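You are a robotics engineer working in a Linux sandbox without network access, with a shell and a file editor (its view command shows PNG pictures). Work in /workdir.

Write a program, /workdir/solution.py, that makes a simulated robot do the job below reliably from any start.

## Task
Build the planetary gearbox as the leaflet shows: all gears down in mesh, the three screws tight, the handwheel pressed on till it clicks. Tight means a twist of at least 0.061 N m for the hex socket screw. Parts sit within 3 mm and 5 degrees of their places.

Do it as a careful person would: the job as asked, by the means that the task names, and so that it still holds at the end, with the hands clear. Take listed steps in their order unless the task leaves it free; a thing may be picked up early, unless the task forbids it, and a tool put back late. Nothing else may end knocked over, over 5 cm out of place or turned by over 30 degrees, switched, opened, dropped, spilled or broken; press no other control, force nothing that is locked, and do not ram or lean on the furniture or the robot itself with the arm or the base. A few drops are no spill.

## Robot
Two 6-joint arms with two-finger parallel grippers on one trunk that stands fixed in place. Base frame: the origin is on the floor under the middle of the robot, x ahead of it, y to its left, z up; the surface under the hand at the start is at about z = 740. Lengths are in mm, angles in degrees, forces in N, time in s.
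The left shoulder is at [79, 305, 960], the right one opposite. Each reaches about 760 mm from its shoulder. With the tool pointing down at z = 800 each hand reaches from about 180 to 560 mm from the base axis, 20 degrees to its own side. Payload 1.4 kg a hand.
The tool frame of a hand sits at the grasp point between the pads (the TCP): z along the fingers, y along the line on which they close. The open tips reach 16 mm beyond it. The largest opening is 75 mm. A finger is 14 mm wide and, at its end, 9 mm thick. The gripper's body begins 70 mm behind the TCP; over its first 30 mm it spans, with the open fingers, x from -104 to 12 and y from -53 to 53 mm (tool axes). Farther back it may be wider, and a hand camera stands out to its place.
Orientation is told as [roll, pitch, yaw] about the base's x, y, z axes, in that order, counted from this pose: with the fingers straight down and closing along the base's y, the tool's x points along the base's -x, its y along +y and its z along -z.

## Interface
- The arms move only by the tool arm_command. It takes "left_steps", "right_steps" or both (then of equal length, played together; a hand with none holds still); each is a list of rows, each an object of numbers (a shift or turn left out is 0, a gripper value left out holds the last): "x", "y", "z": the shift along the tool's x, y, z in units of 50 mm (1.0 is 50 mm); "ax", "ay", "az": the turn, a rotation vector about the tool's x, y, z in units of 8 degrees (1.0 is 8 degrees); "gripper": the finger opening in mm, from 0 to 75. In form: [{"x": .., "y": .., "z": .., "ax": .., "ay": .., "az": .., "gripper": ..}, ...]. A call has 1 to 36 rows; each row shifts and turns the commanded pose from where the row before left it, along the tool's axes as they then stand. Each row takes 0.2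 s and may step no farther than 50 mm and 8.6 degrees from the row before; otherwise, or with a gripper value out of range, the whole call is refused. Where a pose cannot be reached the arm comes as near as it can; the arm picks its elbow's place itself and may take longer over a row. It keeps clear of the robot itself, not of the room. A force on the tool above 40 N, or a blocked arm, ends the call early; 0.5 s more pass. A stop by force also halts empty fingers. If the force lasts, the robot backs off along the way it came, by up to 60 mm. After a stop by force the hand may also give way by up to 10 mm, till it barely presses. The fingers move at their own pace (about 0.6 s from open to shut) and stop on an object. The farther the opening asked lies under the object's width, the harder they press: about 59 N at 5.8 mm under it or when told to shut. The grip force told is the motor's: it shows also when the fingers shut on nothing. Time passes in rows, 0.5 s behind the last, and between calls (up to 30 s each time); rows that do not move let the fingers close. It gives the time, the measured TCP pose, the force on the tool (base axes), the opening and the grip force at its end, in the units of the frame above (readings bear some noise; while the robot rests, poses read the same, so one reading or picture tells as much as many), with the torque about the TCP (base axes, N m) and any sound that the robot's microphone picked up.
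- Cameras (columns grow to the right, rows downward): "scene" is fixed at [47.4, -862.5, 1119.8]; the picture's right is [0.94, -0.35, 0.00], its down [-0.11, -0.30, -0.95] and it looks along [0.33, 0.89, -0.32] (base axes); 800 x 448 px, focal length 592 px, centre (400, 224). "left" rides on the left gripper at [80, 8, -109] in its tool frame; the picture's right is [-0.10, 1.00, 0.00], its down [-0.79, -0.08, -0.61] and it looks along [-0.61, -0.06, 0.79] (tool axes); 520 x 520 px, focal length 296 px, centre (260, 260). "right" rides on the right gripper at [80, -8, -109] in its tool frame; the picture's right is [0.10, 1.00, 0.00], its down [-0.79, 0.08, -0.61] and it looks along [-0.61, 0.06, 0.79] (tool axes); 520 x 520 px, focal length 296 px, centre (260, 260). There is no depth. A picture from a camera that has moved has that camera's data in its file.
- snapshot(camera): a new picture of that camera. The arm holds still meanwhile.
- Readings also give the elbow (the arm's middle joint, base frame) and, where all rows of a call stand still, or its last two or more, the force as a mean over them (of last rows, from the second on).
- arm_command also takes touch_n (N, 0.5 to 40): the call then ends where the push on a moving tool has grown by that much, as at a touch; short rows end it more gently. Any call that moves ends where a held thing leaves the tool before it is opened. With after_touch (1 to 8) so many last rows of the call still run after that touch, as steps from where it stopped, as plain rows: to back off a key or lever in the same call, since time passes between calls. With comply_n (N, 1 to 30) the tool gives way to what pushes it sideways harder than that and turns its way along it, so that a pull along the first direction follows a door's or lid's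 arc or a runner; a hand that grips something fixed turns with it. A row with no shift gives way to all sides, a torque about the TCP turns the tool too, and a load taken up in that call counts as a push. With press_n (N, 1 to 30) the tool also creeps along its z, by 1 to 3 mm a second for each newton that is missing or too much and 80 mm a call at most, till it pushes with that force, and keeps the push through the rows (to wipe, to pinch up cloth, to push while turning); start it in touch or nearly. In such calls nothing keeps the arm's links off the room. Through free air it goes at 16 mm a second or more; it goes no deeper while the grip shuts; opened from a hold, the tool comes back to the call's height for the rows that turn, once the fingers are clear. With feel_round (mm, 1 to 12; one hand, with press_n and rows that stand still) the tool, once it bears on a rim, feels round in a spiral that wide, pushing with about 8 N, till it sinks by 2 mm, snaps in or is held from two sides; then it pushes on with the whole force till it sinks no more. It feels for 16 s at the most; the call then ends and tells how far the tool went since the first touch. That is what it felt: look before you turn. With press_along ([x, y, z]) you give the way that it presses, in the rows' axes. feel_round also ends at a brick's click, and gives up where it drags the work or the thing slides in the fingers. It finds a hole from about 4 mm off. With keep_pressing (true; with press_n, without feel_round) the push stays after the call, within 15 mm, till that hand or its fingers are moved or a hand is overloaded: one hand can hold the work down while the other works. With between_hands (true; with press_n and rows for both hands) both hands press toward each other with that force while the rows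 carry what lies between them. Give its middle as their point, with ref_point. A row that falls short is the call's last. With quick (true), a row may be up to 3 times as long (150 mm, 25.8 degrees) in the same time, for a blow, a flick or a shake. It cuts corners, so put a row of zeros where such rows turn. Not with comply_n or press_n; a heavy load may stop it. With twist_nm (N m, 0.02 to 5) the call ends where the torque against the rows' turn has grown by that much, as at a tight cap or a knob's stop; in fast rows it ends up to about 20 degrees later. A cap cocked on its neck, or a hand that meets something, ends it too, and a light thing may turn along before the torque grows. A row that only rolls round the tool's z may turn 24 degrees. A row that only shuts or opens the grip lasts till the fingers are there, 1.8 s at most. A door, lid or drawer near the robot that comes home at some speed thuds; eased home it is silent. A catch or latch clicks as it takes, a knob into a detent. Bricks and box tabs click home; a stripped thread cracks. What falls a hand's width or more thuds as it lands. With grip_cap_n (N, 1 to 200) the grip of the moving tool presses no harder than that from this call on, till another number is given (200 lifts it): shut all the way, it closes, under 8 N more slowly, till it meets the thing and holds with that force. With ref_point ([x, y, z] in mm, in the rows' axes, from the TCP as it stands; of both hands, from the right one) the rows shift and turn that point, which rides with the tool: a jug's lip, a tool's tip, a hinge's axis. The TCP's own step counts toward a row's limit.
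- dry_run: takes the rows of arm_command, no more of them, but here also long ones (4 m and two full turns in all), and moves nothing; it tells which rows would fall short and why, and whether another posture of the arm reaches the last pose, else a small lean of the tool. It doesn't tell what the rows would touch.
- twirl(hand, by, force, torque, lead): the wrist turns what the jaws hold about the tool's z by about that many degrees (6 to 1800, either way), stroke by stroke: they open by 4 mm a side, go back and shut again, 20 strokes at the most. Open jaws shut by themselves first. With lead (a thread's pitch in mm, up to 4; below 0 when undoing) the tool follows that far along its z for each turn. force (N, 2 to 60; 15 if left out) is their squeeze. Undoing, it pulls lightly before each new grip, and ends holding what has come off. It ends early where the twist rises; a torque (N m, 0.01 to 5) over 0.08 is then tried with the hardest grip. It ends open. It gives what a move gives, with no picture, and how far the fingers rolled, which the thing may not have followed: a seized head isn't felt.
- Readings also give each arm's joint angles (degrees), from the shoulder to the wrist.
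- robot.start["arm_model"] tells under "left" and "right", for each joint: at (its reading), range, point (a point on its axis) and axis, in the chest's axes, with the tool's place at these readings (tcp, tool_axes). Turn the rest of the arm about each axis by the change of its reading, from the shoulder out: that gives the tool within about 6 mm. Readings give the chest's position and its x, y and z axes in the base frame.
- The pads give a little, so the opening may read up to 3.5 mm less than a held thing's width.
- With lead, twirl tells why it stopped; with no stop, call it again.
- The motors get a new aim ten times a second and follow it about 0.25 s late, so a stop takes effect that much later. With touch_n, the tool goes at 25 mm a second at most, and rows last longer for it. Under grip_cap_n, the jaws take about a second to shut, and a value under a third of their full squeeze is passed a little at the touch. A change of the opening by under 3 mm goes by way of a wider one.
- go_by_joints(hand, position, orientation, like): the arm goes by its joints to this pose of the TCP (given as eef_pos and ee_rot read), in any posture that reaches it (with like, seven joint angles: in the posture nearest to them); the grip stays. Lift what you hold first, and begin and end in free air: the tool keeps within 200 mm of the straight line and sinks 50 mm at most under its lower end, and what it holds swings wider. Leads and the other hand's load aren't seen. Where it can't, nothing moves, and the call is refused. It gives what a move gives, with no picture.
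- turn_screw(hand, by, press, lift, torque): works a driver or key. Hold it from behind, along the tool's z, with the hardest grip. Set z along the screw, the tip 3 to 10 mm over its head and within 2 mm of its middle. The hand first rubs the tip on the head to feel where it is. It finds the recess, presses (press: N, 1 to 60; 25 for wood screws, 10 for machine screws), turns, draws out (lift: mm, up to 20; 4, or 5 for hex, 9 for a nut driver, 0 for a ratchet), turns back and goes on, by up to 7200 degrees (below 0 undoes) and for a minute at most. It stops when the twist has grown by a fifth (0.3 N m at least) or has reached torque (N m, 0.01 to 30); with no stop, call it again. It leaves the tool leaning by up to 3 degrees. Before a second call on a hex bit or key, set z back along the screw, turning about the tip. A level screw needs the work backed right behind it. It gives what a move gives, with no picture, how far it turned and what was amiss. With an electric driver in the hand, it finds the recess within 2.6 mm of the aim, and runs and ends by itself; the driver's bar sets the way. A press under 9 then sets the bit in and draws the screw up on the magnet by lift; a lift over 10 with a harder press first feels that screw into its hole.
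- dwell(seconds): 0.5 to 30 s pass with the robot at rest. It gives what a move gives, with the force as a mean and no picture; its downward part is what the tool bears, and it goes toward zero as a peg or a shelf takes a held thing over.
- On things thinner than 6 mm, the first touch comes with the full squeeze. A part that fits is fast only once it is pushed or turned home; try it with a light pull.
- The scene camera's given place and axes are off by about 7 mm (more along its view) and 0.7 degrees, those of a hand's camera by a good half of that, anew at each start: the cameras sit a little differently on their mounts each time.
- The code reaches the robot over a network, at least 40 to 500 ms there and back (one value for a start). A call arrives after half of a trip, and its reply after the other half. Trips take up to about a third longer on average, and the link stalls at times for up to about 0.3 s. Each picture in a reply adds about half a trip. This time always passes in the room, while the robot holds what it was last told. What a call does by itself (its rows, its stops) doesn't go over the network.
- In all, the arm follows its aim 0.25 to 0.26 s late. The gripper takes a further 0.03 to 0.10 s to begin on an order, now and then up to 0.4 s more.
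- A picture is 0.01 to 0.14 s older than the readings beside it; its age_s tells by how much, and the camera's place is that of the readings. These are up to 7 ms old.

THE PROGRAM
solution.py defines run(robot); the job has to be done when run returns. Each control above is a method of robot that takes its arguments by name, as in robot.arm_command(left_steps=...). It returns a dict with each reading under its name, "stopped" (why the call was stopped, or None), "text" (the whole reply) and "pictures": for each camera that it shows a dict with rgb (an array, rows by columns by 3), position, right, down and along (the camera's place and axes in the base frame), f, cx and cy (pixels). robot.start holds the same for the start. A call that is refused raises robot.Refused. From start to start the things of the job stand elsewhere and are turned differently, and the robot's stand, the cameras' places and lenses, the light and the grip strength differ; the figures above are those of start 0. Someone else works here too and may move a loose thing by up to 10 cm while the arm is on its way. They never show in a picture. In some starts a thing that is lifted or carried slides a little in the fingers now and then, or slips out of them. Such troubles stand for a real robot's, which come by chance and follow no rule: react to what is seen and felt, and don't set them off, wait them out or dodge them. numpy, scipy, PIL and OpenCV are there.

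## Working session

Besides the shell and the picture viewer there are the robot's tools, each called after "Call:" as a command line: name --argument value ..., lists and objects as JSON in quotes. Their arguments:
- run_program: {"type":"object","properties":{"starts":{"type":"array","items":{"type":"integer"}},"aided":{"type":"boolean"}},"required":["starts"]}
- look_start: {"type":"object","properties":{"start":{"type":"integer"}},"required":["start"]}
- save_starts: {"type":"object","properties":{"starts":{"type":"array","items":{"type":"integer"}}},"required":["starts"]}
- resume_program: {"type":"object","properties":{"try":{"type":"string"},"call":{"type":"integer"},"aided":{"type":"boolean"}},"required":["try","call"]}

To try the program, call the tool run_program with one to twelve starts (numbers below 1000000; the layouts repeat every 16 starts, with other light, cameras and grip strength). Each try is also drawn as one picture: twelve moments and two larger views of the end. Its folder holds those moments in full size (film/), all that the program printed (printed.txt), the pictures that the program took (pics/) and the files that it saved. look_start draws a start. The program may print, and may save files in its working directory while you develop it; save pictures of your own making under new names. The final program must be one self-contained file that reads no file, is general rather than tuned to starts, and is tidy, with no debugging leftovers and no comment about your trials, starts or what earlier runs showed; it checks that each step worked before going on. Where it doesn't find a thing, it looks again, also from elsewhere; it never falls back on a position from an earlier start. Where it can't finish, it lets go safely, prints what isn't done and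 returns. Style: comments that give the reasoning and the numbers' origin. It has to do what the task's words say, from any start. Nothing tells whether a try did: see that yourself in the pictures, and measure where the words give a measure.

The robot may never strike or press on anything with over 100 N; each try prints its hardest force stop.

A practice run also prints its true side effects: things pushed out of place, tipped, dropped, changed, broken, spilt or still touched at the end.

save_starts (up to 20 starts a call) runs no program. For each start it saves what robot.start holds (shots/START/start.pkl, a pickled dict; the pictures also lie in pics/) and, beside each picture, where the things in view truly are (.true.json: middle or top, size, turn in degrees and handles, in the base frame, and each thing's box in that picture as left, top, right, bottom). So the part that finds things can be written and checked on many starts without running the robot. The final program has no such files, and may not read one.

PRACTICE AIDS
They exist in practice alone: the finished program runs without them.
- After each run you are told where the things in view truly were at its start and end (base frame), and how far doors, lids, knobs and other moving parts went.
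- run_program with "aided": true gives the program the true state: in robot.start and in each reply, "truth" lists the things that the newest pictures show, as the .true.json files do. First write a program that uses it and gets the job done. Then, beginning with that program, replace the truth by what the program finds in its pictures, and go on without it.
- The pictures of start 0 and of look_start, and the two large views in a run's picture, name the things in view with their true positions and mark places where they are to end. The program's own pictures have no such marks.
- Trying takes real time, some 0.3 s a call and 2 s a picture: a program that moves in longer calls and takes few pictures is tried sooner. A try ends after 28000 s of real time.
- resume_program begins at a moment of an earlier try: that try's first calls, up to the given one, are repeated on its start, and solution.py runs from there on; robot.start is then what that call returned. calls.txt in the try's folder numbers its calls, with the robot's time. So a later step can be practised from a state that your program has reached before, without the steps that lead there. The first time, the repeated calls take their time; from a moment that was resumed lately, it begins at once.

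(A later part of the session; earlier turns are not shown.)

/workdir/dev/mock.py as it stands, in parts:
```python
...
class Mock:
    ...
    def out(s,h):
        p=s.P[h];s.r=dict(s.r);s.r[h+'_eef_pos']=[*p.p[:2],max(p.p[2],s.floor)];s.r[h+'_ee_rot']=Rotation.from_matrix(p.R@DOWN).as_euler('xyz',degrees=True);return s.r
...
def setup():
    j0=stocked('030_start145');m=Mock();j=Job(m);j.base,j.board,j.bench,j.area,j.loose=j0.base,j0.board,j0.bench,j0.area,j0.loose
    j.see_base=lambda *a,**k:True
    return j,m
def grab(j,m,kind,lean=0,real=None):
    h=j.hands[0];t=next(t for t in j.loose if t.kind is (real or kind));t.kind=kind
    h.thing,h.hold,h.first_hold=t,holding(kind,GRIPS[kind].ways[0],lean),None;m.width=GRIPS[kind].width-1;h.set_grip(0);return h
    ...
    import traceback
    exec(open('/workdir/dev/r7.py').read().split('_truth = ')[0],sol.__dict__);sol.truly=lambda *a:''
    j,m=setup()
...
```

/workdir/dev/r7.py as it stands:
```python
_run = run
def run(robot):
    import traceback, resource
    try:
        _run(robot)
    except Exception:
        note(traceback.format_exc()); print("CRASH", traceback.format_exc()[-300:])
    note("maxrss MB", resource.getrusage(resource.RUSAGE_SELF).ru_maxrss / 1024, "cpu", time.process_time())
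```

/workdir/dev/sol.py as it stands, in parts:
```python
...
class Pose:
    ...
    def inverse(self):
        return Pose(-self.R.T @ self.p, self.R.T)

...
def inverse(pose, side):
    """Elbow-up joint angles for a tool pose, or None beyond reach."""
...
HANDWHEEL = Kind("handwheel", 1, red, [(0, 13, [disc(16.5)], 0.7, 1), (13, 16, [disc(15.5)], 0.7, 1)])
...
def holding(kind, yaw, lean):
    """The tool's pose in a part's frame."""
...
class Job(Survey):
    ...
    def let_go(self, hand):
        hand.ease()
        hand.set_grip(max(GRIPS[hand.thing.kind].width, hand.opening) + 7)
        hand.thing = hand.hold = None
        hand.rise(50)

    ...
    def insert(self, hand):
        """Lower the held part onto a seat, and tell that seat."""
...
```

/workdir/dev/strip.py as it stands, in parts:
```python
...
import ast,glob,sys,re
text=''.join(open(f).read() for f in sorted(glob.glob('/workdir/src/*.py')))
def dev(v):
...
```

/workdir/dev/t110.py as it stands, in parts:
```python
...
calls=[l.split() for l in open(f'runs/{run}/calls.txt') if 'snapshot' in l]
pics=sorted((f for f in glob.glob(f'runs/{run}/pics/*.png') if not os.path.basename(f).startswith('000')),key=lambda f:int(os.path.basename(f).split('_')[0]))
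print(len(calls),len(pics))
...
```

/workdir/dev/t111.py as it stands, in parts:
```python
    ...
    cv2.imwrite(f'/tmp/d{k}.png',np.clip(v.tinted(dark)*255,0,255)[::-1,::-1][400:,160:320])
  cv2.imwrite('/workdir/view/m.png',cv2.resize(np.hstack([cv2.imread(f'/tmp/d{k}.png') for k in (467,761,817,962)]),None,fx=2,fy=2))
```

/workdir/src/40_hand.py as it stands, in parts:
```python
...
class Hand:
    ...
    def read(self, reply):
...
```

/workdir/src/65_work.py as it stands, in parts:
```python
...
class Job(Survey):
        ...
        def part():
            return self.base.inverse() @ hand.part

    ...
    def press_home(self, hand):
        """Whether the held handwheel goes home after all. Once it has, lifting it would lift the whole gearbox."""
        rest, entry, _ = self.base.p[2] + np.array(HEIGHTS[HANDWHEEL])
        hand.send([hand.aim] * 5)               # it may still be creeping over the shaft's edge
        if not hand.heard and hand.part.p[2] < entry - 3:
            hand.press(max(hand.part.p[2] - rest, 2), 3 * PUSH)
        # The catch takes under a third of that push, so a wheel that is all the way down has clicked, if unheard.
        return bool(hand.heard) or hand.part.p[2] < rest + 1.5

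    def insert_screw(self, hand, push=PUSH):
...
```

```bash
cd /workdir/dev; cat > t113.py <<'EOF'
from mock import *
exec(open('/workdir/dev/r7.py').read().split('_truth = ')[0],sol.__dict__);sol.truly=lambda *a:''
sol.snap=lambda *a,**k:None
sol.note=lambda *a:print(*a) if str(a[0]).startswith((' @','  heard')) and VERB else None
j,m=setup();j.see_held=lambda *a,**k:0.9
tool=j.base.p[2]+holding(HANDWHEEL,0,0).p[2]
snapshot=m.snapshot
for name,floor,late in (('silent, goes down',tool+39,None),('stays on the shaft',tool+48.5,None),('click in a snapshot',tool+48.5,'snap'),('late and silent',tool+48.5,'')):
    print('-----',name);m.floor=floor;VERB=False;count=[0]
    def snap_(camera):
        r=snapshot(camera)
        if m.P[camera].p[2]<floor and late is not None:
            count[0]+=1;m.floor=tool+39;m.out(camera);r['heard']=late
        return r
    m.snapshot=snap_
    h=grab(j,m,HANDWHEEL)
    try: print('seat',j.insert(h).p,'heard',repr(h.heard),'checks',count,'z',(j.base.inverse()@h.part).p[2])
    except Trouble as t: print('trouble',t)
    j.let_go(h)
EOF
timeout 500 python3 t113.py 2>&1 | grep -v -E "^(stock|board|   judged)" | tail -20
```

```text
----- silent, goes down
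seat [ 0.  0. 39.] heard '' checks [0] z 39.18722545465687
----- stays on the shaft
trouble the handwheel did not go down
----- click in a snapshot
seat [ 0.  0. 39.] heard 'snap' checks [2] z 39.01923182434757
----- late and silent
seat [ 0.  0. 39.] heard '' checks [2] z 39.187134576824974
```

```bash
cd /workdir; cat > dev/t114.py <<'EOF'
"""t114.py RUN : the last picture that the program took in each try"""
import sys,glob,os,cv2,numpy as np
ims=[]
for d in sorted(glob.glob(f'runs/{sys.argv[1]}_start*')):
    f=max(glob.glob(d+'/pics/*.png'),key=lambda f:int(os.path.basename(f).split('_')[0]))
    im=cv2.imread(f)[::-1,::-1][240:500,120:400].copy(); im=cv2.resize(im,None,fx=1.25,fy=1.25,interpolation=cv2.INTER_CUBIC)
    cv2.putText(im,d[-3:],(5,18),0,0.6,(0,255,255),2); ims.append(im)
while len(ims)%4: ims.append(np.zeros_like(ims[0]))
cv2.imwrite('view/m.png',np.vstack([np.hstack(ims[i:i+4]) for i in range(0,len(ims),4)]))
EOF
python3 dev/t114.py 037
```

```text
(no output)
```

View /workdir/view/m.png

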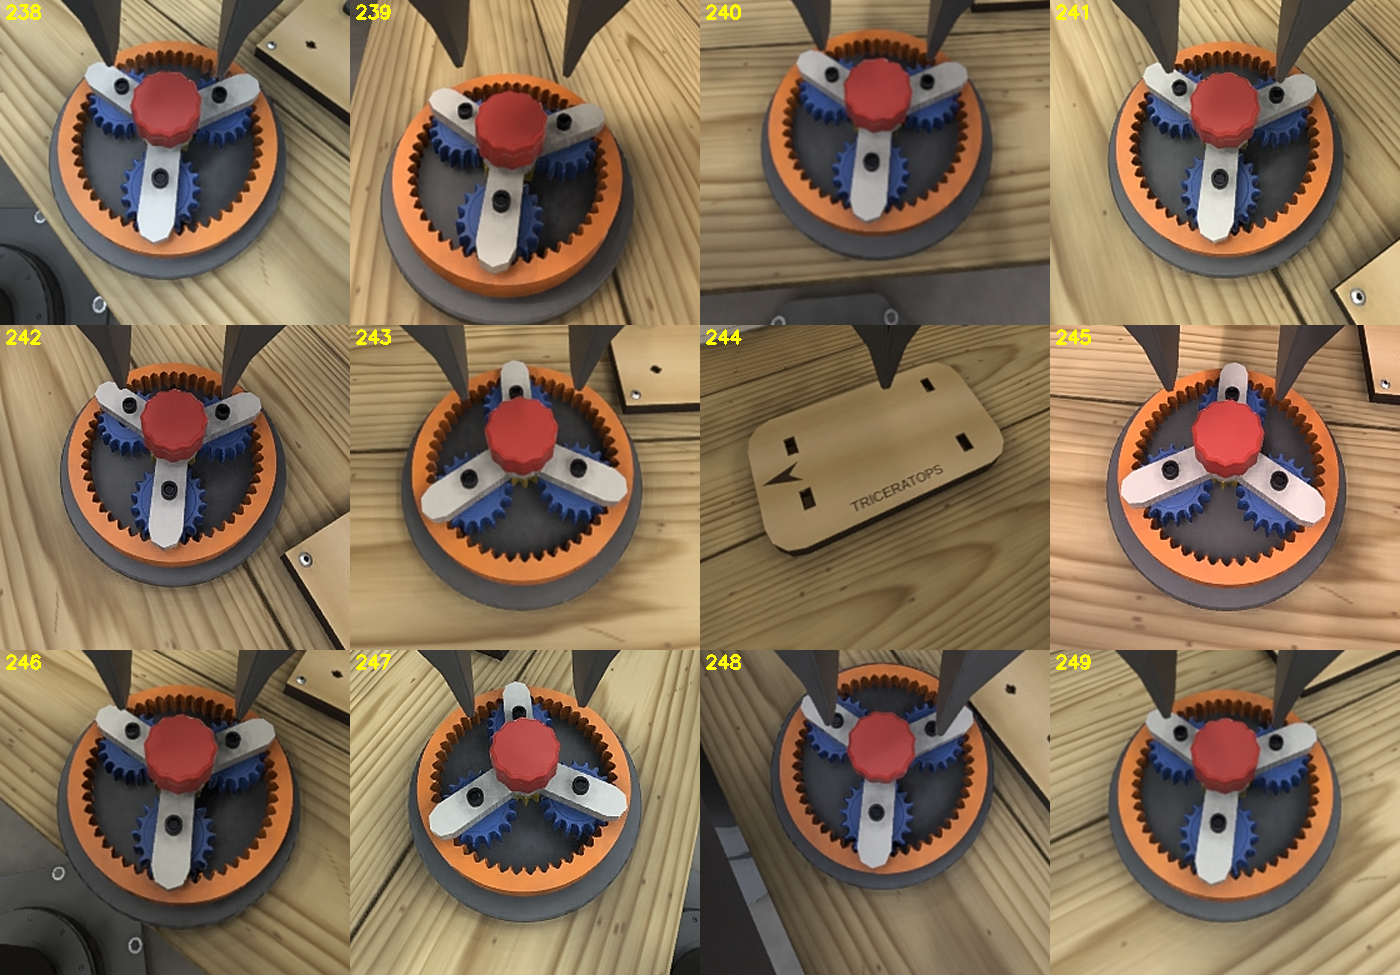

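```bash
cd /workdir; python3 - <<'EOF'
def sub(f, a, b):
    p='/workdir/src/'+f; s=open(p).read(); assert s.count(a)==1,(f,a,s.count(a)); open(p,'w').write(s.replace(a,b))
sub('65_work.py','''        # The catch takes under a third of that push, so a wheel that is all the way down has clicked, if unheard.
        return bool(hand.heard) or hand.part.p[2] < rest + 1.5
''','''        down = hand.part.p[2] < rest + 1.5
        if down and not hand.heard:             # the catch takes at a third of that push, so it has taken
            print("The handwheel is pressed all the way down, though its click was not heard.")
        return down or bool(hand.heard)
''')
EOF
dev/build.sh dev/dbg.py dev/r7.py; (cd dev; timeout 500 python3 t113.py 2>&1 | grep -v -E "^(stock|board|   judged)" | tail -12); python3 dev/strip.py /workdir/solution.py; cp solution.py dev/solution_038.py; cp -r src src_038; diff dev/solution_037.py solution.py
```

```text
----- silent, goes down
The handwheel is pressed all the way down, though its click was not heard.
seat [ 0.  0. 39.] heard '' checks [0] z 39.18722545465687
----- stays on the shaft
trouble the handwheel did not go down
----- click in a snapshot
seat [ 0.  0. 39.] heard 'snap' checks [2] z 39.01923182434757
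----- late and silent
The handwheel is pressed all the way down, though its click was not heard.
seat [ 0.  0. 39.] heard '' checks [2] z 39.187134576824974
undefined set()
2407 lines; over 120: 0 over 130: 0
277,279c277,280
<         """Clear the mask behind the convex hull of the points."""
<         pixels = np.clip(self.project(points), -4000, 4000)
<         cv2.fillConvexPoly(mask, cv2.convexHull(np.rint(pixels).astype(np.int32)), 0)
---
>         """Clear the mask behind the convex hull of the points; what lies behind the camera hides nothing."""
>         if self.camera.inverse().at(points)[:, 2].max() > 1:
>             pixels = np.clip(self.project(points), -4000, 4000)
>             cv2.fillConvexPoly(mask, cv2.convexHull(np.rint(pixels).astype(np.int32)), 0)
951a953,956
>         return self.listen(reply)
> 
>     def listen(self, reply):
>         """Sounds are gathered from every reply, since a click may also come between two moves."""
1003c1008
<         return View(self, self.robot.snapshot(camera=self.name)["pictures"][self.name])
---
>         return View(self, self.listen(self.robot.snapshot(camera=self.name))["pictures"][self.name])
2114,2115d2118
<             if kind is HANDWHEEL and part().p[2] < entry - 3 and not hand.heard:
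<                 hand.press(2, 2.5 * push)
2123a2127,2128
>             if kind is HANDWHEEL and self.press_home(hand):
>                 return seat
2129a2135,2145
> 
>     def press_home(self, hand):
>         """Whether the held handwheel goes home after all. Once it has, lifting it would lift the whole gearbox."""
>         rest, entry, _ = self.base.p[2] + np.array(HEIGHTS[HANDWHEEL])
>         hand.send([hand.aim] * 5)               # it may still be creeping over the shaft's edge
>         if not hand.heard and hand.part.p[2] < entry - 3:
>             hand.press(max(hand.part.p[2] - rest, 2), 3 * PUSH)
>         down = hand.part.p[2] < rest + 1.5
>         if down and not hand.heard:             # the catch takes at a third of that push, so it has taken
>             print("The handwheel is pressed all the way down, though its click was not heard.")
>         return down or bool(hand.heard)
```

Call:
run_program --starts '[250,251,252,253,254,255,256,257,258,259,260,261]' --aided false

```text
start 250: the program ran to its end; ended at 1869 s after 871 calls; force stops 0; side effects: none; picture: runs/038_start250/film.png
truly, at the start (base frame, mm): gearbox base middle [345.0, 2.0, 754.0], turned 91.0 degrees; ball bearing middle [485.0, -144.0, 761.0], turned -90.0 degrees; planet gear middle [449.0, 290.0, 747.0], turned 94.0 degrees; ball bearing middle [445.0, -171.0, 755.0], turned -80.0 degrees; planet gear middle [470.0, 52.0, 747.0], turned 11.0 degrees; ball bearing middle [444.0, -246.0, 755.0], turned -79.0 degrees; planet gear middle [482.0, 156.0, 747.0], turned 26.0 degrees; sun gear middle [335.0, -302.0, 759.0], turned 52.0 degrees; ring gear middle [349.0, 157.0, 747.0], turned -95.0 degrees; three-armed keeper middle [352.0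, -152.0, 744.0], turned 47.0 degrees; hex socket screw middle [403.0, -305.0, 747.0], turned -129.0 degrees; hex socket screw middle [346.0, -234.0, 747.0], turned -19.0 degrees; hex socket screw middle [461.0, -82.0, 747.0], turned 124.0 degrees; handwheel middle [591.0, -221.0, 748.0], turned -27.0 degrees; model plinth middle [421.0, 512.0, 749.0], turned -90.0 degrees; shoulder rib middle [337.0, 759.0, 776.0], turned -90.0 degrees
truly, at the end (base frame, mm): gearbox base middle [342.0, -5.0, 754.0], turned 92.0 degrees; planet gear middle [357.0, -30.0, 758.0], turned 47.0 degrees; planet gear middle [311.0, -5.0, 758.0], turned -112.0 degrees; planet gear middle [355.0, 22.0, 758.0], turned 72.0 degrees; sun gear middle [342.0, -5.0, 770.0], turned 67.0 degrees; ring gear middle [340.0, -4.0, 757.0], turned -97.0 degrees; three-armed keeper middle [347.0, 5.0, 770.0], turned -28.0 degrees; hex socket screw middle [312.0, -6.0, 772.0], turned -12.0 degrees; hex socket screw middle [357.0, -30.0, 772.0], turned -13.0 degrees; hex socket screw middle [356.0, 22.0, 772.0], turned 121.0 degrees; handwheel middle [342.0, -5.0, 787.0], turned 134.0 degrees; tee handle hex key middle [470.0, -291.0, 813.0], turned 0.0 degrees; model plinth middle [421.0, 512.0, 749.0], turned -90.0 degrees; shoulder rib middle [337.0, 759.0, 776.0], turned -90.0 degrees
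The gearbox is built.

start 251: the program ran to its end; ended at 2325 s after 1156 calls; force stops 0; side effects: none; picture: runs/038_start251/film.png
truly, at the start (base frame, mm): gearbox base middle [411.0, 16.0, 754.0], turned -90.0 degrees; ball bearing middle [495.0, -143.0, 755.0], turned -91.0 degrees; planet gear middle [384.0, 309.0, 747.0], turned 170.0 degrees; ball bearing middle [538.0, -111.0, 755.0], turned -93.0 degrees; planet gear middle [492.0, 357.0, 747.0], turned 61.0 degrees; ball bearing middle [505.0, -198.0, 755.0], turned -63.0 degrees; planet gear middle [555.0, 213.0, 747.0], turned -65.0 degrees; sun gear middle [433.0, -115.0, 759.0], turned 61.0 degrees; ring gear middle [403.0, 170.0, 747.0], turned 100.0 degrees; three-armed keeper middle [597.0, 78.0, 744.0], turned -87.0 degrees; hex socket screw middle [345.0, -221.0, 747.0], turned 154.0 degrees; hex socket screw middle [505.0, 108.0, 747.0], turned 48.0 degrees; handwheel middle [608.0, -85.0, 748.0], turned -18.0 degrees; tee handle hex key middle [520.0, -241.0, 813.0], turned 0.0 degrees
truly, at the end (base frame, mm): gearbox base middle [408.0, 15.0, 754.0], turned -90.0 degrees; planet gear middle [392.0, 41.0, 758.0], turned 83.0 degrees; planet gear middle [437.0, 15.0, 758.0], turned 62.0 degrees; planet gear middle [392.0, -11.0, 758.0], turned 122.0 degrees; sun gear middle [407.0, 15.0, 770.0], turned 102.0 degrees; ring gear middle [407.0, 15.0, 757.0], turned 35.0 degrees; three-armed keeper middle [419.0, 15.0, 770.0], turned -90.0 degrees; hex socket screw middle [393.0, 41.0, 772.0], turned -152.0 degrees; hex socket screw middle [438.0, 15.0, 772.0], turned -148.0 degrees; hex socket screw middle [393.0, -11.0, 772.0], turned 85.0 degrees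; handwheel middle [407.0, 15.0, 787.0], turned 18.0 degrees; tee handle hex key middle [520.0, -241.0, 813.0], turned 0.0 degrees; model plinth middle [471.0, 562.0, 749.0], turned -90.0 degrees
A step failed: the keeper did not go down.
The gearbox is built.

start 252: the program ran to its end; ended at 1986 s after 1039 calls; force stops 0; side effects: none; picture: runs/038_start252/film.png
truly, at the start (base frame, mm): gearbox base middle [431.0, 49.0, 754.0], turned -88.0 degrees; ball bearing middle [521.0, -92.0, 759.0], turned -86.0 degrees; planet gear middle [580.0, 238.0, 747.0], turned -21.0 degrees; ball bearing middle [518.0, -144.0, 755.0], turned -84.0 degrees; planet gear middle [545.0, 327.0, 747.0], turned 138.0 degrees; ball bearing middle [515.0, -197.0, 755.0], turned -90.0 degrees; planet gear middle [593.0, -2.0, 747.0], turned 107.0 degrees; sun gear middle [453.0, 185.0, 759.0], turned 65.0 degrees; ring gear middle [425.0, 328.0, 747.0], turned -155.0 degrees; three-armed keeper middle [567.0, 115.0, 744.0], turned -30.0 degrees; hex socket screw middle [536.0, 4.0, 747.0], turned -32.0 degrees; hex socket screw middle [451.0, -186.0, 747.0], turned -147.0 degrees; handwheel middle [359.0, -124.0, 748.0], turned -49.0 degrees; model plinth middle [471.0, 562.0, 749.0], turned -90.0 degrees; tee handle hex key middle [520.0, -241.0, 813.0], turned 0.0 degrees; belly rib middle [499.0, 811.0, 785.0], turned -90.0 degrees
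truly, at the end (base frame, mm): gearbox base middle [425.0, 48.0, 754.0], turned -90.0 degrees; planet gear middle [410.0, 22.0, 758.0], turned 147.0 degrees; planet gear middle [455.0, 48.0, 758.0], turned 30.0 degrees; planet gear middle [410.0, 74.0, 758.0], turned -131.0 degrees; sun gear middle [425.0, 47.0, 770.0], turned 61.0 degrees; ring gear middle [425.0, 48.0, 757.0], turned 164.0 degrees; three-armed keeper middle [420.0, 58.0, 770.0], turned 30.0 degrees; hex socket screw middle [410.0, 74.0, 772.0], turned 158.0 degrees; hex socket screw middle [410.0, 22.0, 772.0], turned -64.0 degrees; hex socket screw middle [455.0, 48.0, 772.0], turned -80.0 degrees; handwheel middle [425.0, 47.0, 787.0], turned -139.0 degrees; tee handle hex key middle [520.0, -241.0, 813.0], turned 0.0 degrees; model plinth middle [471.0, 562.0, 749.0], turned -90.0 degrees
A step failed: the planet is not where it was.
The gearbox is built.

start 253: the program ran to its end; ended at 1808 s after 893 calls; force stops 0; side effects: none; picture: runs/038_start253/film.png
truly, at the start (base frame, mm): gearbox base middle [384.0, -102.0, 754.0], turned -85.0 degrees; ball bearing middle [485.0, -194.0, 761.0], turned -90.0 degrees; planet gear middle [331.0, 252.0, 747.0], turned 119.0 degrees; ball bearing middle [464.0, -241.0, 755.0], turned -86.0 degrees; planet gear middle [399.0, 260.0, 747.0], turned -12.0 degrees; ball bearing middle [470.0, -301.0, 755.0], turned -81.0 degrees; planet gear middle [480.0, 190.0, 747.0], turned -170.0 degrees; sun gear middle [390.0, -227.0, 759.0], turned -127.0 degrees; ring gear middle [347.0, 137.0, 747.0], turned 80.0 degrees; three-armed keeper middle [516.0, 41.0, 744.0], turned -31.0 degrees; hex socket screw middle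 [507.0, -57.0, 747.0], turned -137.0 degrees; hex socket screw middle [508.0, -94.0, 747.0], turned -114.0 degrees; hex socket screw middle [343.0, -9.0, 747.0], turned -2.0 degrees; handwheel middle [302.0, -298.0, 748.0], turned 176.0 degrees; tee handle hex key middle [470.0, -341.0, 813.0], turned 0.0 degrees; planetary gearbox leaflet middle [739.0, -110.0, 873.0], turned -95.0 degrees
truly, at the end (base frame, mm): gearbox base middle [380.0, -106.0, 754.0], turned -86.0 degrees; planet gear middle [363.0, -82.0, 758.0], turned 52.0 degrees; planet gear middle [410.0, -104.0, 758.0], turned -89.0 degrees; planet gear middle [367.0, -134.0, 758.0], turned 112.0 degrees; sun gear middle [380.0, -106.0, 770.0], turned -81.0 degrees; ring gear middle [380.0, -107.0, 757.0], turned 26.0 degrees; three-armed keeper middle [392.0, -105.0, 770.0], turned -86.0 degrees; hex socket screw middle [367.0, -133.0, 772.0], turned 95.0 degrees; hex socket screw middle [410.0, -104.0, 772.0], turned -89.0 degrees; hex socket screw middle [363.0, -82.0, 772.0], turned -42.0 degrees; handwheel middle [380.0, -106.0, 787.0], turned -102.0 degrees; tee handle hex key middle [470.0, -341.0, 813.0], turned 0.0 degrees; model plinth middle [421.0, 462.0, 749.0], turned -90.0 degrees; shoulder rib middle [337.0, 709.0, 776.0], turned -90.0 degrees; belly rib middle [449.0, 711.0, 785.0], turned -90.0 degrees; hind leg piece middle [505.0, 717.0, 790.0], turned -90.0 degrees
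The gearbox is built.

start 254: the program ran to its end; ended at 1674 s after 919 calls; force stops 0; side effects: none; picture: runs/038_start254/film.png
truly, at the start (base frame, mm): gearbox base middle [346.0, -159.0, 754.0], turned 9.0 degrees; ball bearing middle [485.0, -194.0, 761.0], turned -90.0 degrees; planet gear middle [331.0, -31.0, 747.0], turned -31.0 degrees; ball bearing middle [485.0, -240.0, 761.0], turned -90.0 degrees; planet gear middle [466.0, 31.0, 747.0], turned 108.0 degrees; ball bearing middle [446.0, -277.0, 755.0], turned -85.0 degrees; planet gear middle [311.0, 250.0, 747.0], turned -100.0 degrees; sun gear middle [533.0, -215.0, 759.0], turned -125.0 degrees; ring gear middle [345.0, 128.0, 747.0], turned 8.0 degrees; three-armed keeper middle [512.0, -90.0, 744.0], turned -47.0 degrees; hex socket screw middle [406.0, -10.0, 747.0], turned 26.0 degrees; hex socket screw middle [560.0, -257.0, 747.0], turned -38.0 degrees; hex socket screw middle [524.0, -286.0, 747.0], turned -12.0 degrees; handwheel middle [320.0, -288.0, 748.0], turned -129.0 degrees; tee handle hex key middle [470.0, -341.0, 813.0], turned 0.0 degrees
truly, at the end (base frame, mm): gearbox base middle [337.0, -160.0, 754.0], turned 9.0 degrees; planet gear middle [313.0, -179.0, 758.0], turned -36.0 degrees; planet gear middle [332.0, -130.0, 758.0], turned 44.0 degrees; planet gear middle [364.0, -171.0, 758.0], turned 162.0 degrees; sun gear middle [336.0, -160.0, 770.0], turned -103.0 degrees; ring gear middle [336.0, -160.0, 757.0], turned -16.0 degrees; three-armed keeper middle [334.0, -148.0, 770.0], turned 9.0 degrees; hex socket screw middle [332.0, -130.0, 772.0], turned -14.0 degrees; hex socket screw middle [313.0, -178.0, 772.0],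 turned -170.0 degrees; hex socket screw middle [365.0, -171.0, 772.0], turned -17.0 degrees; handwheel middle [336.0, -160.0, 787.0], turned -84.0 degrees; tee handle hex key middle [470.0, -341.0, 813.0], turned 0.0 degrees; model plinth middle [421.0, 462.0, 749.0], turned -90.0 degrees; shoulder rib middle [337.0, 709.0, 776.0], turned -90.0 degrees
The gearbox is built.

start 255: the program ran to its end; ended at 1786 s after 930 calls; force stops 0; side effects: none; picture: runs/038_start255/film.png
truly, at the start (base frame, mm): gearbox base middle [357.0, 29.0, 754.0], turned -74.0 degrees; ball bearing middle [485.0, -94.0, 761.0], turned -90.0 degrees; planet gear middle [522.0, 312.0, 747.0], turned 133.0 degrees; ball bearing middle [440.0, -100.0, 755.0], turned -90.0 degrees; planet gear middle [487.0, 241.0, 747.0], turned 57.0 degrees; ball bearing middle [462.0, -171.0, 755.0], turned -91.0 degrees; planet gear middle [392.0, 382.0, 747.0], turned 9.0 degrees; sun gear middle [305.0, -275.0, 759.0], turned -106.0 degrees; ring gear middle [346.0, 238.0, 747.0], turned -103.0 degrees; three-armed keeper middle [517.0, 115.0, 744.0], turned -30.0 degrees; hex socket screw middle [485.0, -12.0, 747.0], turned -10.0 degrees; hex socket screw middle [323.0, -126.0, 747.0], turned -128.0 degrees; hex socket screw middle [481.0, 29.0, 747.0], turned 70.0 degrees; handwheel middle [543.0, -86.0, 748.0], turned 135.0 degrees; tee handle hex key middle [470.0, -241.0, 813.0], turned 0.0 degrees; model plinth middle [421.0, 562.0, 749.0], turned -90.0 degrees
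truly, at the end (base frame, mm): gearbox base middle [354.0, 23.0, 754.0], turned -72.0 degrees; planet gear middle [347.0, -7.0, 758.0], turned 66.0 degrees; planet gear middle [332.0, 43.0, 758.0], turned 27.0 degrees; planet gear middle [383.0, 32.0, 758.0], turned 4.0 degrees; sun gear middle [354.0, 23.0, 770.0], turned -70.0 degrees; ring gear middle [354.0, 22.0, 757.0], turned -156.0 degrees; three-armed keeper middle [351.0, 11.0, 770.0], turned 168.0 degrees; hex socket screw middle [332.0, 44.0, 772.0], turned 89.0 degrees; hex socket screw middle [348.0, -6.0, 772.0], turned -170.0 degrees; hex socket screw middle [383.0, 32.0, 772.0], turned -29.0 degrees; handwheel middle [354.0, 23.0, 787.0], turned -167.0 degrees; tee handle hex key middle [470.0, -241.0, 813.0], turned 0.0 degrees; model plinth middle [421.0, 562.0, 749.0], turned -90.0 degrees
The gearbox is built.

start 256: the program ran to its end; ended at 2307 s after 1115 calls; force stops 0; side effects: none; picture: runs/038_start256/film.png
truly, at the start (base frame, mm): gearbox base middle [278.0, -87.0, 754.0], turned -42.0 degrees; ball bearing middle [435.0, -194.0, 761.0], turned -90.0 degrees; planet gear middle [556.0, 236.0, 747.0], turned 148.0 degrees; ball bearing middle [412.0, -239.0, 755.0], turned -126.0 degrees; planet gear middle [356.0, 292.0, 747.0], turned -170.0 degrees; ball bearing middle [410.0, -290.0, 755.0], turned -114.0 degrees; planet gear middle [422.0, -78.0, 747.0], turned 123.0 degrees; sun gear middle [510.0, -401.0, 759.0], turned 83.0 degrees; ring gear middle [319.0, 171.0, 747.0], turned -108.0 degrees; three-armed keeper middle [482.0, 54.0, 744.0], turned -51.0 degrees; hex socket screw middle [454.0, -136.0, 747.0], turned 66.0 degrees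; hex socket screw middle [326.0, -407.0, 747.0], turned 27.0 degrees; handwheel middle [310.0, -266.0, 748.0], turned 153.0 degrees; tee handle hex key middle [420.0, -341.0, 813.0], turned 0.0 degrees; planetary gearbox leaflet middle [667.0, -130.0, 873.0], turned -88.0 degrees
truly, at the end (base frame, mm): gearbox base middle [274.0, -82.0, 754.0], turned -46.0 degrees; planet gear middle [295.0, -61.0, 758.0], turned -105.0 degrees; planet gear middle [281.0, -111.0, 758.0], turned 93.0 degrees; planet gear middle [245.0, -74.0, 758.0], turned 54.0 degrees; sun gear middle [274.0, -82.0, 770.0], turned 134.0 degrees; ring gear middle [273.0, -83.0, 757.0], turned 164.0 degrees; three-armed keeper middle [282.0, -74.0, 770.0], turned -46.0 degrees; hex socket screw middle [296.0, -62.0, 772.0], turned 61.0 degrees; hex socket screw middle [281.0, -112.0, 772.0], turned -130.0 degrees; hex socket screw middle [245.0, -74.0, 772.0], turned 56.0 degrees; handwheel middle [274.0, -82.0, 787.0], turned -175.0 degrees; tee handle hex key middle [420.0, -341.0, 813.0], turned 0.0 degrees; model plinth middle [371.0, 462.0, 749.0], turned -90.0 degrees; shoulder rib middle [287.0, 709.0, 776.0], turned -90.0 degrees; belly rib middle [399.0, 711.0, 785.0], turned -90.0 degrees; hind leg piece middle [455.0, 717.0, 790.0], turned -90.0 degrees
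The gearbox is built.

start 257: the program ran to its end; ended at 1914 s after 1001 calls; force stops 0; side effects: none; picture: runs/038_start257/film.png
truly, at the start (base frame, mm): gearbox base middle [408.0, -127.0, 754.0], turned -94.0 degrees; ball bearing middle [485.0, -244.0, 761.0], turned -90.0 degrees; planet gear middle [379.0, 258.0, 747.0], turned -116.0 degrees; ball bearing middle [457.0, -285.0, 755.0], turned -86.0 degrees; planet gear middle [575.0, 200.0, 747.0], turned -175.0 degrees; ball bearing middle [470.0, -350.0, 755.0], turned -88.0 degrees; planet gear middle [534.0, 137.0, 747.0], turned 127.0 degrees; sun gear middle [543.0, -255.0, 759.0], turned -139.0 degrees; ring gear middle [350.0, 53.0, 747.0], turned 61.0 degrees; three-armed keeper middle [502.0, 5.0, 744.0], turned -180.0 degrees; hex socket screw middle [530.0, -140.0, 747.0], turned -85.0 degrees; hex socket screw middle [461.0, -450.0, 747.0], turned -52.0 degrees; hex socket screw middle [379.0, -247.0, 747.0], turned -123.0 degrees; handwheel middle [327.0, -299.0, 748.0], turned 128.0 degrees; tee handle hex key middle [470.0, -391.0, 813.0], turned 0.0 degrees; model plinth middle [421.0, 412.0, 749.0], turned -90.0 degrees
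truly, at the end (base frame, mm): gearbox base middle [406.0, -126.0, 754.0], turned -94.0 degrees; planet gear middle [435.0, -129.0, 758.0], turned 176.0 degrees; planet gear middle [393.0, -99.0, 758.0], turned 138.0 degrees; planet gear middle [389.0, -151.0, 758.0], turned 95.0 degrees; sun gear middle [406.0, -126.0, 770.0], turned -141.0 degrees; ring gear middle [405.0, -127.0, 757.0], turned 90.0 degrees; three-armed keeper middle [401.0, -116.0, 770.0], turned 26.0 degrees; hex socket screw middle [393.0, -99.0, 772.0], turned -14.0 degrees; hex socket screw middle [389.0, -151.0, 772.0], turned 9.0 degrees; hex socket screw middle [436.0, -129.0, 772.0], turned 166.0 degrees; handwheel middle [406.0, -126.0, 787.0], turned -174.0 degrees; tee handle hex key middle [470.0, -391.0, 813.0], turned 0.0 degrees; model plinth middle [421.0, 412.0, 749.0], turned -90.0 degrees; shoulder rib middle [337.0, 659.0, 776.0], turned -90.0 degrees; small tail bone middle [337.0, 733.0, 767.0], turned -90.0 degrees
A step failed: the bearing is not where it was.
The gearbox is built.

start 258: the program ran to its end; ended at 2279 s after 1133 calls; force stops 0; side effects: none; picture: runs/038_start258/film.png
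truly, at the start (base frame, mm): gearbox base middle [445.0, -137.0, 754.0], turned -90.0 degrees; ball bearing middle [492.0, -281.0, 755.0], turned -89.0 degrees; planet gear middle [486.0, 143.0, 747.0], turned 76.0 degrees; ball bearing middle [534.0, -263.0, 755.0], turned -90.0 degrees; planet gear middle [537.0, 231.0, 747.0], turned 169.0 degrees; ball bearing middle [519.0, -346.0, 755.0], turned -84.0 degrees; planet gear middle [512.0, 58.0, 747.0], turned -173.0 degrees; sun gear middle [340.0, -68.0, 759.0], turned 164.0 degrees; ring gear middle [390.0, 73.0, 747.0], turned -90.0 degrees; three-armed keeper middle [586.0, -40.0, 744.0], turned 161.0 degrees; hex socket screw middle [538.0, -165.0, 747.0], turned 9.0 degrees; handwheel middle [405.0, -303.0, 748.0], turned -158.0 degrees; model plinth middle [471.0, 412.0, 749.0], turned -90.0 degrees; tee handle hex key middle [520.0, -391.0, 813.0], turned 0.0 degrees; shoulder rib middle [387.0, 659.0, 776.0], turned -90.0 degrees; belly rib middle [499.0, 661.0, 785.0], turned -90.0 degrees
truly, at the end (base frame, mm): gearbox base middle [437.0, -138.0, 754.0], turned -93.0 degrees; ball bearing middle [467.0, -140.0, 754.0], turned -68.0 degrees; planet gear middle [423.0, -111.0, 758.0], turned 110.0 degrees; planet gear middle [467.0, -139.0, 758.0], turned 111.0 degrees; planet gear middle [420.0, -163.0, 758.0], turned 48.0 degrees; sun gear middle [437.0, -138.0, 770.0], turned 143.0 degrees; ring gear middle [436.0, -137.0, 757.0], turned -115.0 degrees; three-armed keeper middle [430.0, -148.0, 770.0], turned 147.0 degrees; hex socket screw middle [421.0, -163.0, 772.0], turned -145.0 degrees; hex socket screw middle [467.0, -140.0, 772.0], turned -136.0 degrees; hex socket screw middle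 [423.0, -111.0, 772.0], turned 42.0 degrees; handwheel middle [437.0, -138.0, 787.0], turned -104.0 degrees; tee handle hex key middle [520.0, -391.0, 813.0], turned 0.0 degrees; model plinth middle [471.0, 412.0, 749.0], turned -90.0 degrees; belly rib middle [499.0, 661.0, 785.0], turned -90.0 degrees; small tail bone middle [387.0, 733.0, 767.0], turned -90.0 degrees
The gearbox is built.

start 259: the program ran to its end; ended at 1644 s after 948 calls; force stops 0; side effects: none; picture: runs/038_start259/film.png
truly, at the start (base frame, mm): gearbox base middle [382.0, 57.0, 754.0], turned -88.0 degrees; ball bearing middle [445.0, -86.0, 755.0], turned -94.0 degrees; planet gear middle [355.0, 392.0, 747.0], turned 59.0 degrees; ball bearing middle [485.0, -90.0, 761.0], turned -90.0 degrees; planet gear middle [544.0, 347.0, 747.0], turned -126.0 degrees; ball bearing middle [485.0, -136.0, 761.0], turned -90.0 degrees; planet gear middle [598.0, 418.0, 747.0], turned -65.0 degrees; sun gear middle [487.0, 59.0, 759.0], turned 108.0 degrees; ring gear middle [340.0, 233.0, 747.0], turned -82.0 degrees; three-armed keeper middle [537.0, 163.0, 744.0], turned -27.0 degrees; hex socket screw middle [288.0, 8.0, 747.0], turned -36.0 degrees; hex socket screw middle [550.0, 1.0, 747.0], turned -120.0 degrees; hex socket screw middle [451.0, 165.0, 747.0], turned -92.0 degrees; handwheel middle [327.0, -63.0, 748.0], turned 49.0 degrees; tee handle hex key middle [470.0, -191.0, 813.0], turned 0.0 degrees; planetary gearbox leaflet middle [737.0, 130.0, 873.0], turned -84.0 degrees
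truly, at the end (base frame, mm): gearbox base middle [381.0, 53.0, 754.0], turned -89.0 degrees; planet gear middle [367.0, 27.0, 758.0], turned -51.0 degrees; planet gear middle [366.0, 78.0, 758.0], turned 151.0 degrees; planet gear middle [411.0, 53.0, 758.0], turned 28.0 degrees; sun gear middle [381.0, 53.0, 770.0], turned -176.0 degrees; ring gear middle [381.0, 52.0, 757.0], turned -150.0 degrees; three-armed keeper middle [393.0, 53.0, 770.0], turned -90.0 degrees; hex socket screw middle [411.0, 54.0, 772.0], turned -46.0 degrees; hex socket screw middle [366.0, 79.0, 772.0], turned -98.0 degrees; hex socket screw middle [367.0, 27.0, 772.0], turned -131.0 degrees; handwheel middle [381.0, 53.0, 787.0], turned 41.0 degrees; tee handle hex key middle [470.0, -191.0, 813.0], turned 0.0 degrees; model plinth middle [421.0, 612.0, 749.0], turned -90.0 degrees
The gearbox is built.

start 260: the program ran to its end; ended at 783 s after 450 calls; force stops 0; side effects: none; picture: runs/038_start260/film.png
truly, at the start (base frame, mm): gearbox base middle [302.0, -154.0, 754.0], turned 23.0 degrees; ball bearing middle [435.0, -244.0, 761.0], turned -90.0 degrees; planet gear middle [261.0, 249.0, 747.0], turned 37.0 degrees; ball bearing middle [418.0, -291.0, 755.0], turned -85.0 degrees; planet gear middle [504.0, 79.0, 747.0], turned -77.0 degrees; ball bearing middle [413.0, -334.0, 755.0], turned -86.0 degrees; planet gear middle [550.0, 215.0, 747.0], turned -35.0 degrees; sun gear middle [298.0, -375.0, 759.0], turned 34.0 degrees; ring gear middle [298.0, 99.0, 747.0], turned 31.0 degrees; three-armed keeper middle [476.0, -40.0, 744.0], turned -23.0 degrees; hex socket screw middle [340.0, -352.0, 747.0], turned -125.0 degrees; hex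 socket screw middle [443.0, -65.0, 747.0], turned -123.0 degrees; hex socket screw middle [511.0, -242.0, 747.0], turned 107.0 degrees; handwheel middle [456.0, -165.0, 748.0], turned 6.0 degrees; tee handle hex key middle [420.0, -391.0, 813.0], turned 0.0 degrees; model plinth middle [371.0, 412.0, 749.0], turned -90.0 degrees
truly, at the end (base frame, mm): gearbox base middle [297.0, -145.0, 754.0], turned 20.0 degrees; ball bearing middle [326.0, -150.0, 754.0], turned -78.0 degrees; planet gear middle [261.0, 249.0, 747.0], turned 37.0 degrees; ball bearing middle [277.0, -168.0, 754.0], turned -31.0 degrees; planet gear middle [504.0, 79.0, 747.0], turned -77.0 degrees; ball bearing middle [266.0, -137.0, 753.0], turned 0.0 degrees; planet gear middle [550.0, 215.0, 747.0], turned -35.0 degrees; sun gear middle [298.0, -375.0, 759.0], turned 34.0 degrees; ring gear middle [298.0, 99.0, 747.0], turned 31.0 degrees; three-armed keeper middle [476.0, -40.0, 744.0], turned -23.0 degrees; hex socket screw middle [340.0, -352.0, 747.0], turned -125.0 degrees; hex socket screw middle [443.0, -65.0, 747.0], turned -123.0 degrees; hex socket screw middle [511.0, -242.0, 747.0], turned 107.0 degrees; handwheel middle [456.0, -165.0, 748.0], turned 6.0 degrees; tee handle hex key middle [420.0, -391.0, 813.0], turned 0.0 degrees; model plinth middle [371.0, 412.0, 749.0], turned -90.0 degrees
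A step failed: stopped in row 11 (right hand): the held thing left the tool; the commanded pose is now the measured one.
A step failed: a bearing was not found.
A step failed: a bearing was not found.
A step failed: a bearing was not found.
A step failed: a bearing was not found.
A step failed: a bearing was not found.
Giving up: one step failed six times.
Not done: 1 x bearing to put in, 1 x sun gear to put in, 3 x planet to put in, 1 x ring gear to put in, 1 x keeper to put in, 3 x screw to put in, 1 x handwheel to put in

start 261: the program ran to its end; ended at 1605 s after 954 calls; force stops 0; side effects: none; picture: runs/038_start261/film.png
truly, at the start (base frame, mm): gearbox base middle [308.0, -25.0, 754.0], turned -88.0 degrees; ball bearing middle [411.0, -146.0, 755.0], turned -98.0 degrees; planet gear middle [453.0, 345.0, 747.0], turned 84.0 degrees; ball bearing middle [390.0, -193.0, 755.0], turned -89.0 degrees; planet gear middle [410.0, 268.0, 747.0], turned 50.0 degrees; ball bearing middle [438.0, -222.0, 759.0], turned -85.0 degrees; planet gear middle [464.0, 69.0, 747.0], turned -100.0 degrees; sun gear middle [287.0, -231.0, 759.0], turned -109.0 degrees; ring gear middle [300.0, 152.0, 747.0], turned -96.0 degrees; three-armed keeper middle [469.0, -33.0, 744.0], turned -28.0 degrees; hex socket screw middle [404.0, 55.0, 747.0], turned 38.0 degrees; handwheel middle [511.0, -239.0, 748.0], turned 46.0 degrees; tee handle hex key middle [420.0, -291.0, 813.0], turned 0.0 degrees
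truly, at the end (base frame, mm): gearbox base middle [309.0, -29.0, 754.0], turned -88.0 degrees; planet gear middle [339.0, -28.0, 758.0], turned 69.0 degrees; planet gear middle [295.0, -56.0, 758.0], turned -28.0 degrees; planet gear middle [293.0, -4.0, 758.0], turned -130.0 degrees; sun gear middle [309.0, -29.0, 770.0], turned -84.0 degrees; ring gear middle [309.0, -30.0, 757.0], turned -103.0 degrees; three-armed keeper middle [303.0, -19.0, 770.0], turned 32.0 degrees; hex socket screw middle [293.0, -3.0, 772.0], turned -118.0 degrees; hex socket screw middle [295.0, -55.0, 772.0], turned -65.0 degrees; handwheel middle [309.0, -29.0, 787.0], turned 108.0 degrees; tee handle hex key middle [420.0, -291.0, 813.0], turned 0.0 degrees; model plinth middle [371.0, 512.0, 749.0], turned -90.0 degrees; belly rib middle [399.0, 761.0, 785.0], turned -90.0 degrees
The gearbox is built.
```

```bash
cd /workdir; cmp solution.py dev/solution_038.py && cmp solution.py runs/038_start261/solution.py && echo "solution.py is the file that ran"; python3 dev/t114.py 038; cp view/m.png view/end038.png; awk '$2>200 && $2<330' runs/038_start260/calls.txt | awk '{printf "%s:%s:%s ", $1,$2,substr($4,1,2)}' | fold -w 200
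```

```text
solution.py is the file that ran
103:200.5:ar 104:202.8:ar 105:203.8:ar 106:204.9:ar 107:206.9:ar 108:207.1:sn 109:208.8:ar 110:210.7:ar 111:211.7:ar 112:211.9:sn 113:213.4:go 114:217.3:ar 115:217.4:sn 116:219.5:ar 117:220.3:go 118:2
23.0:ar 119:224.1:ar 120:224.2:sn 121:226.1:ar 122:227.2:ar 123:229.5:ar 124:230.6:ar 125:230.7:sn 126:231.9:go 127:234.8:ar 128:234.9:sn 129:236.5:ar 130:237.3:go 131:240.2:ar 132:241.5:ar 133:241.6:
sn 134:243.4:ar 135:244.3:go 136:247.2:ar 137:249.3:ar 138:250.3:ar 139:251.4:ar 140:253.5:ar 141:253.6:sn 142:257.1:ar 143:259.4:ar 144:260.6:ar 145:260.8:sn 146:262.1:go 147:266.0:ar 148:267.5:ar 14
9:268.4:go 150:272.3:ar 151:273.7:ar 152:274.6:go 153:278.5:ar 154:280.1:ar 155:281.0:go 156:283.7:ar 157:284.8:ar 158:284.9:sn 159:287.0:ar 160:288.1:ar 161:290.6:ar 162:291.6:ar 163:291.8:sn 164:292
.9:go 165:295.8:ar 166:296.0:sn 167:297.2:go 168:300.0:ar 169:301.3:ar 170:301.4:sn 171:303.2:ar 172:304.1:go 173:306.9:ar 174:308.4:ar 175:310.7:ar 176:312.8:ar 177:312.9:sn 178:315.0:ar 179:315.9:go
 180:318.7:ar 181:320.2:ar 182:320.4:sn 183:322.3:ar 184:323.1:go 185:326.0:ar 186:327.3:ar 187:327.5:sn 188:329.3:ar 
```

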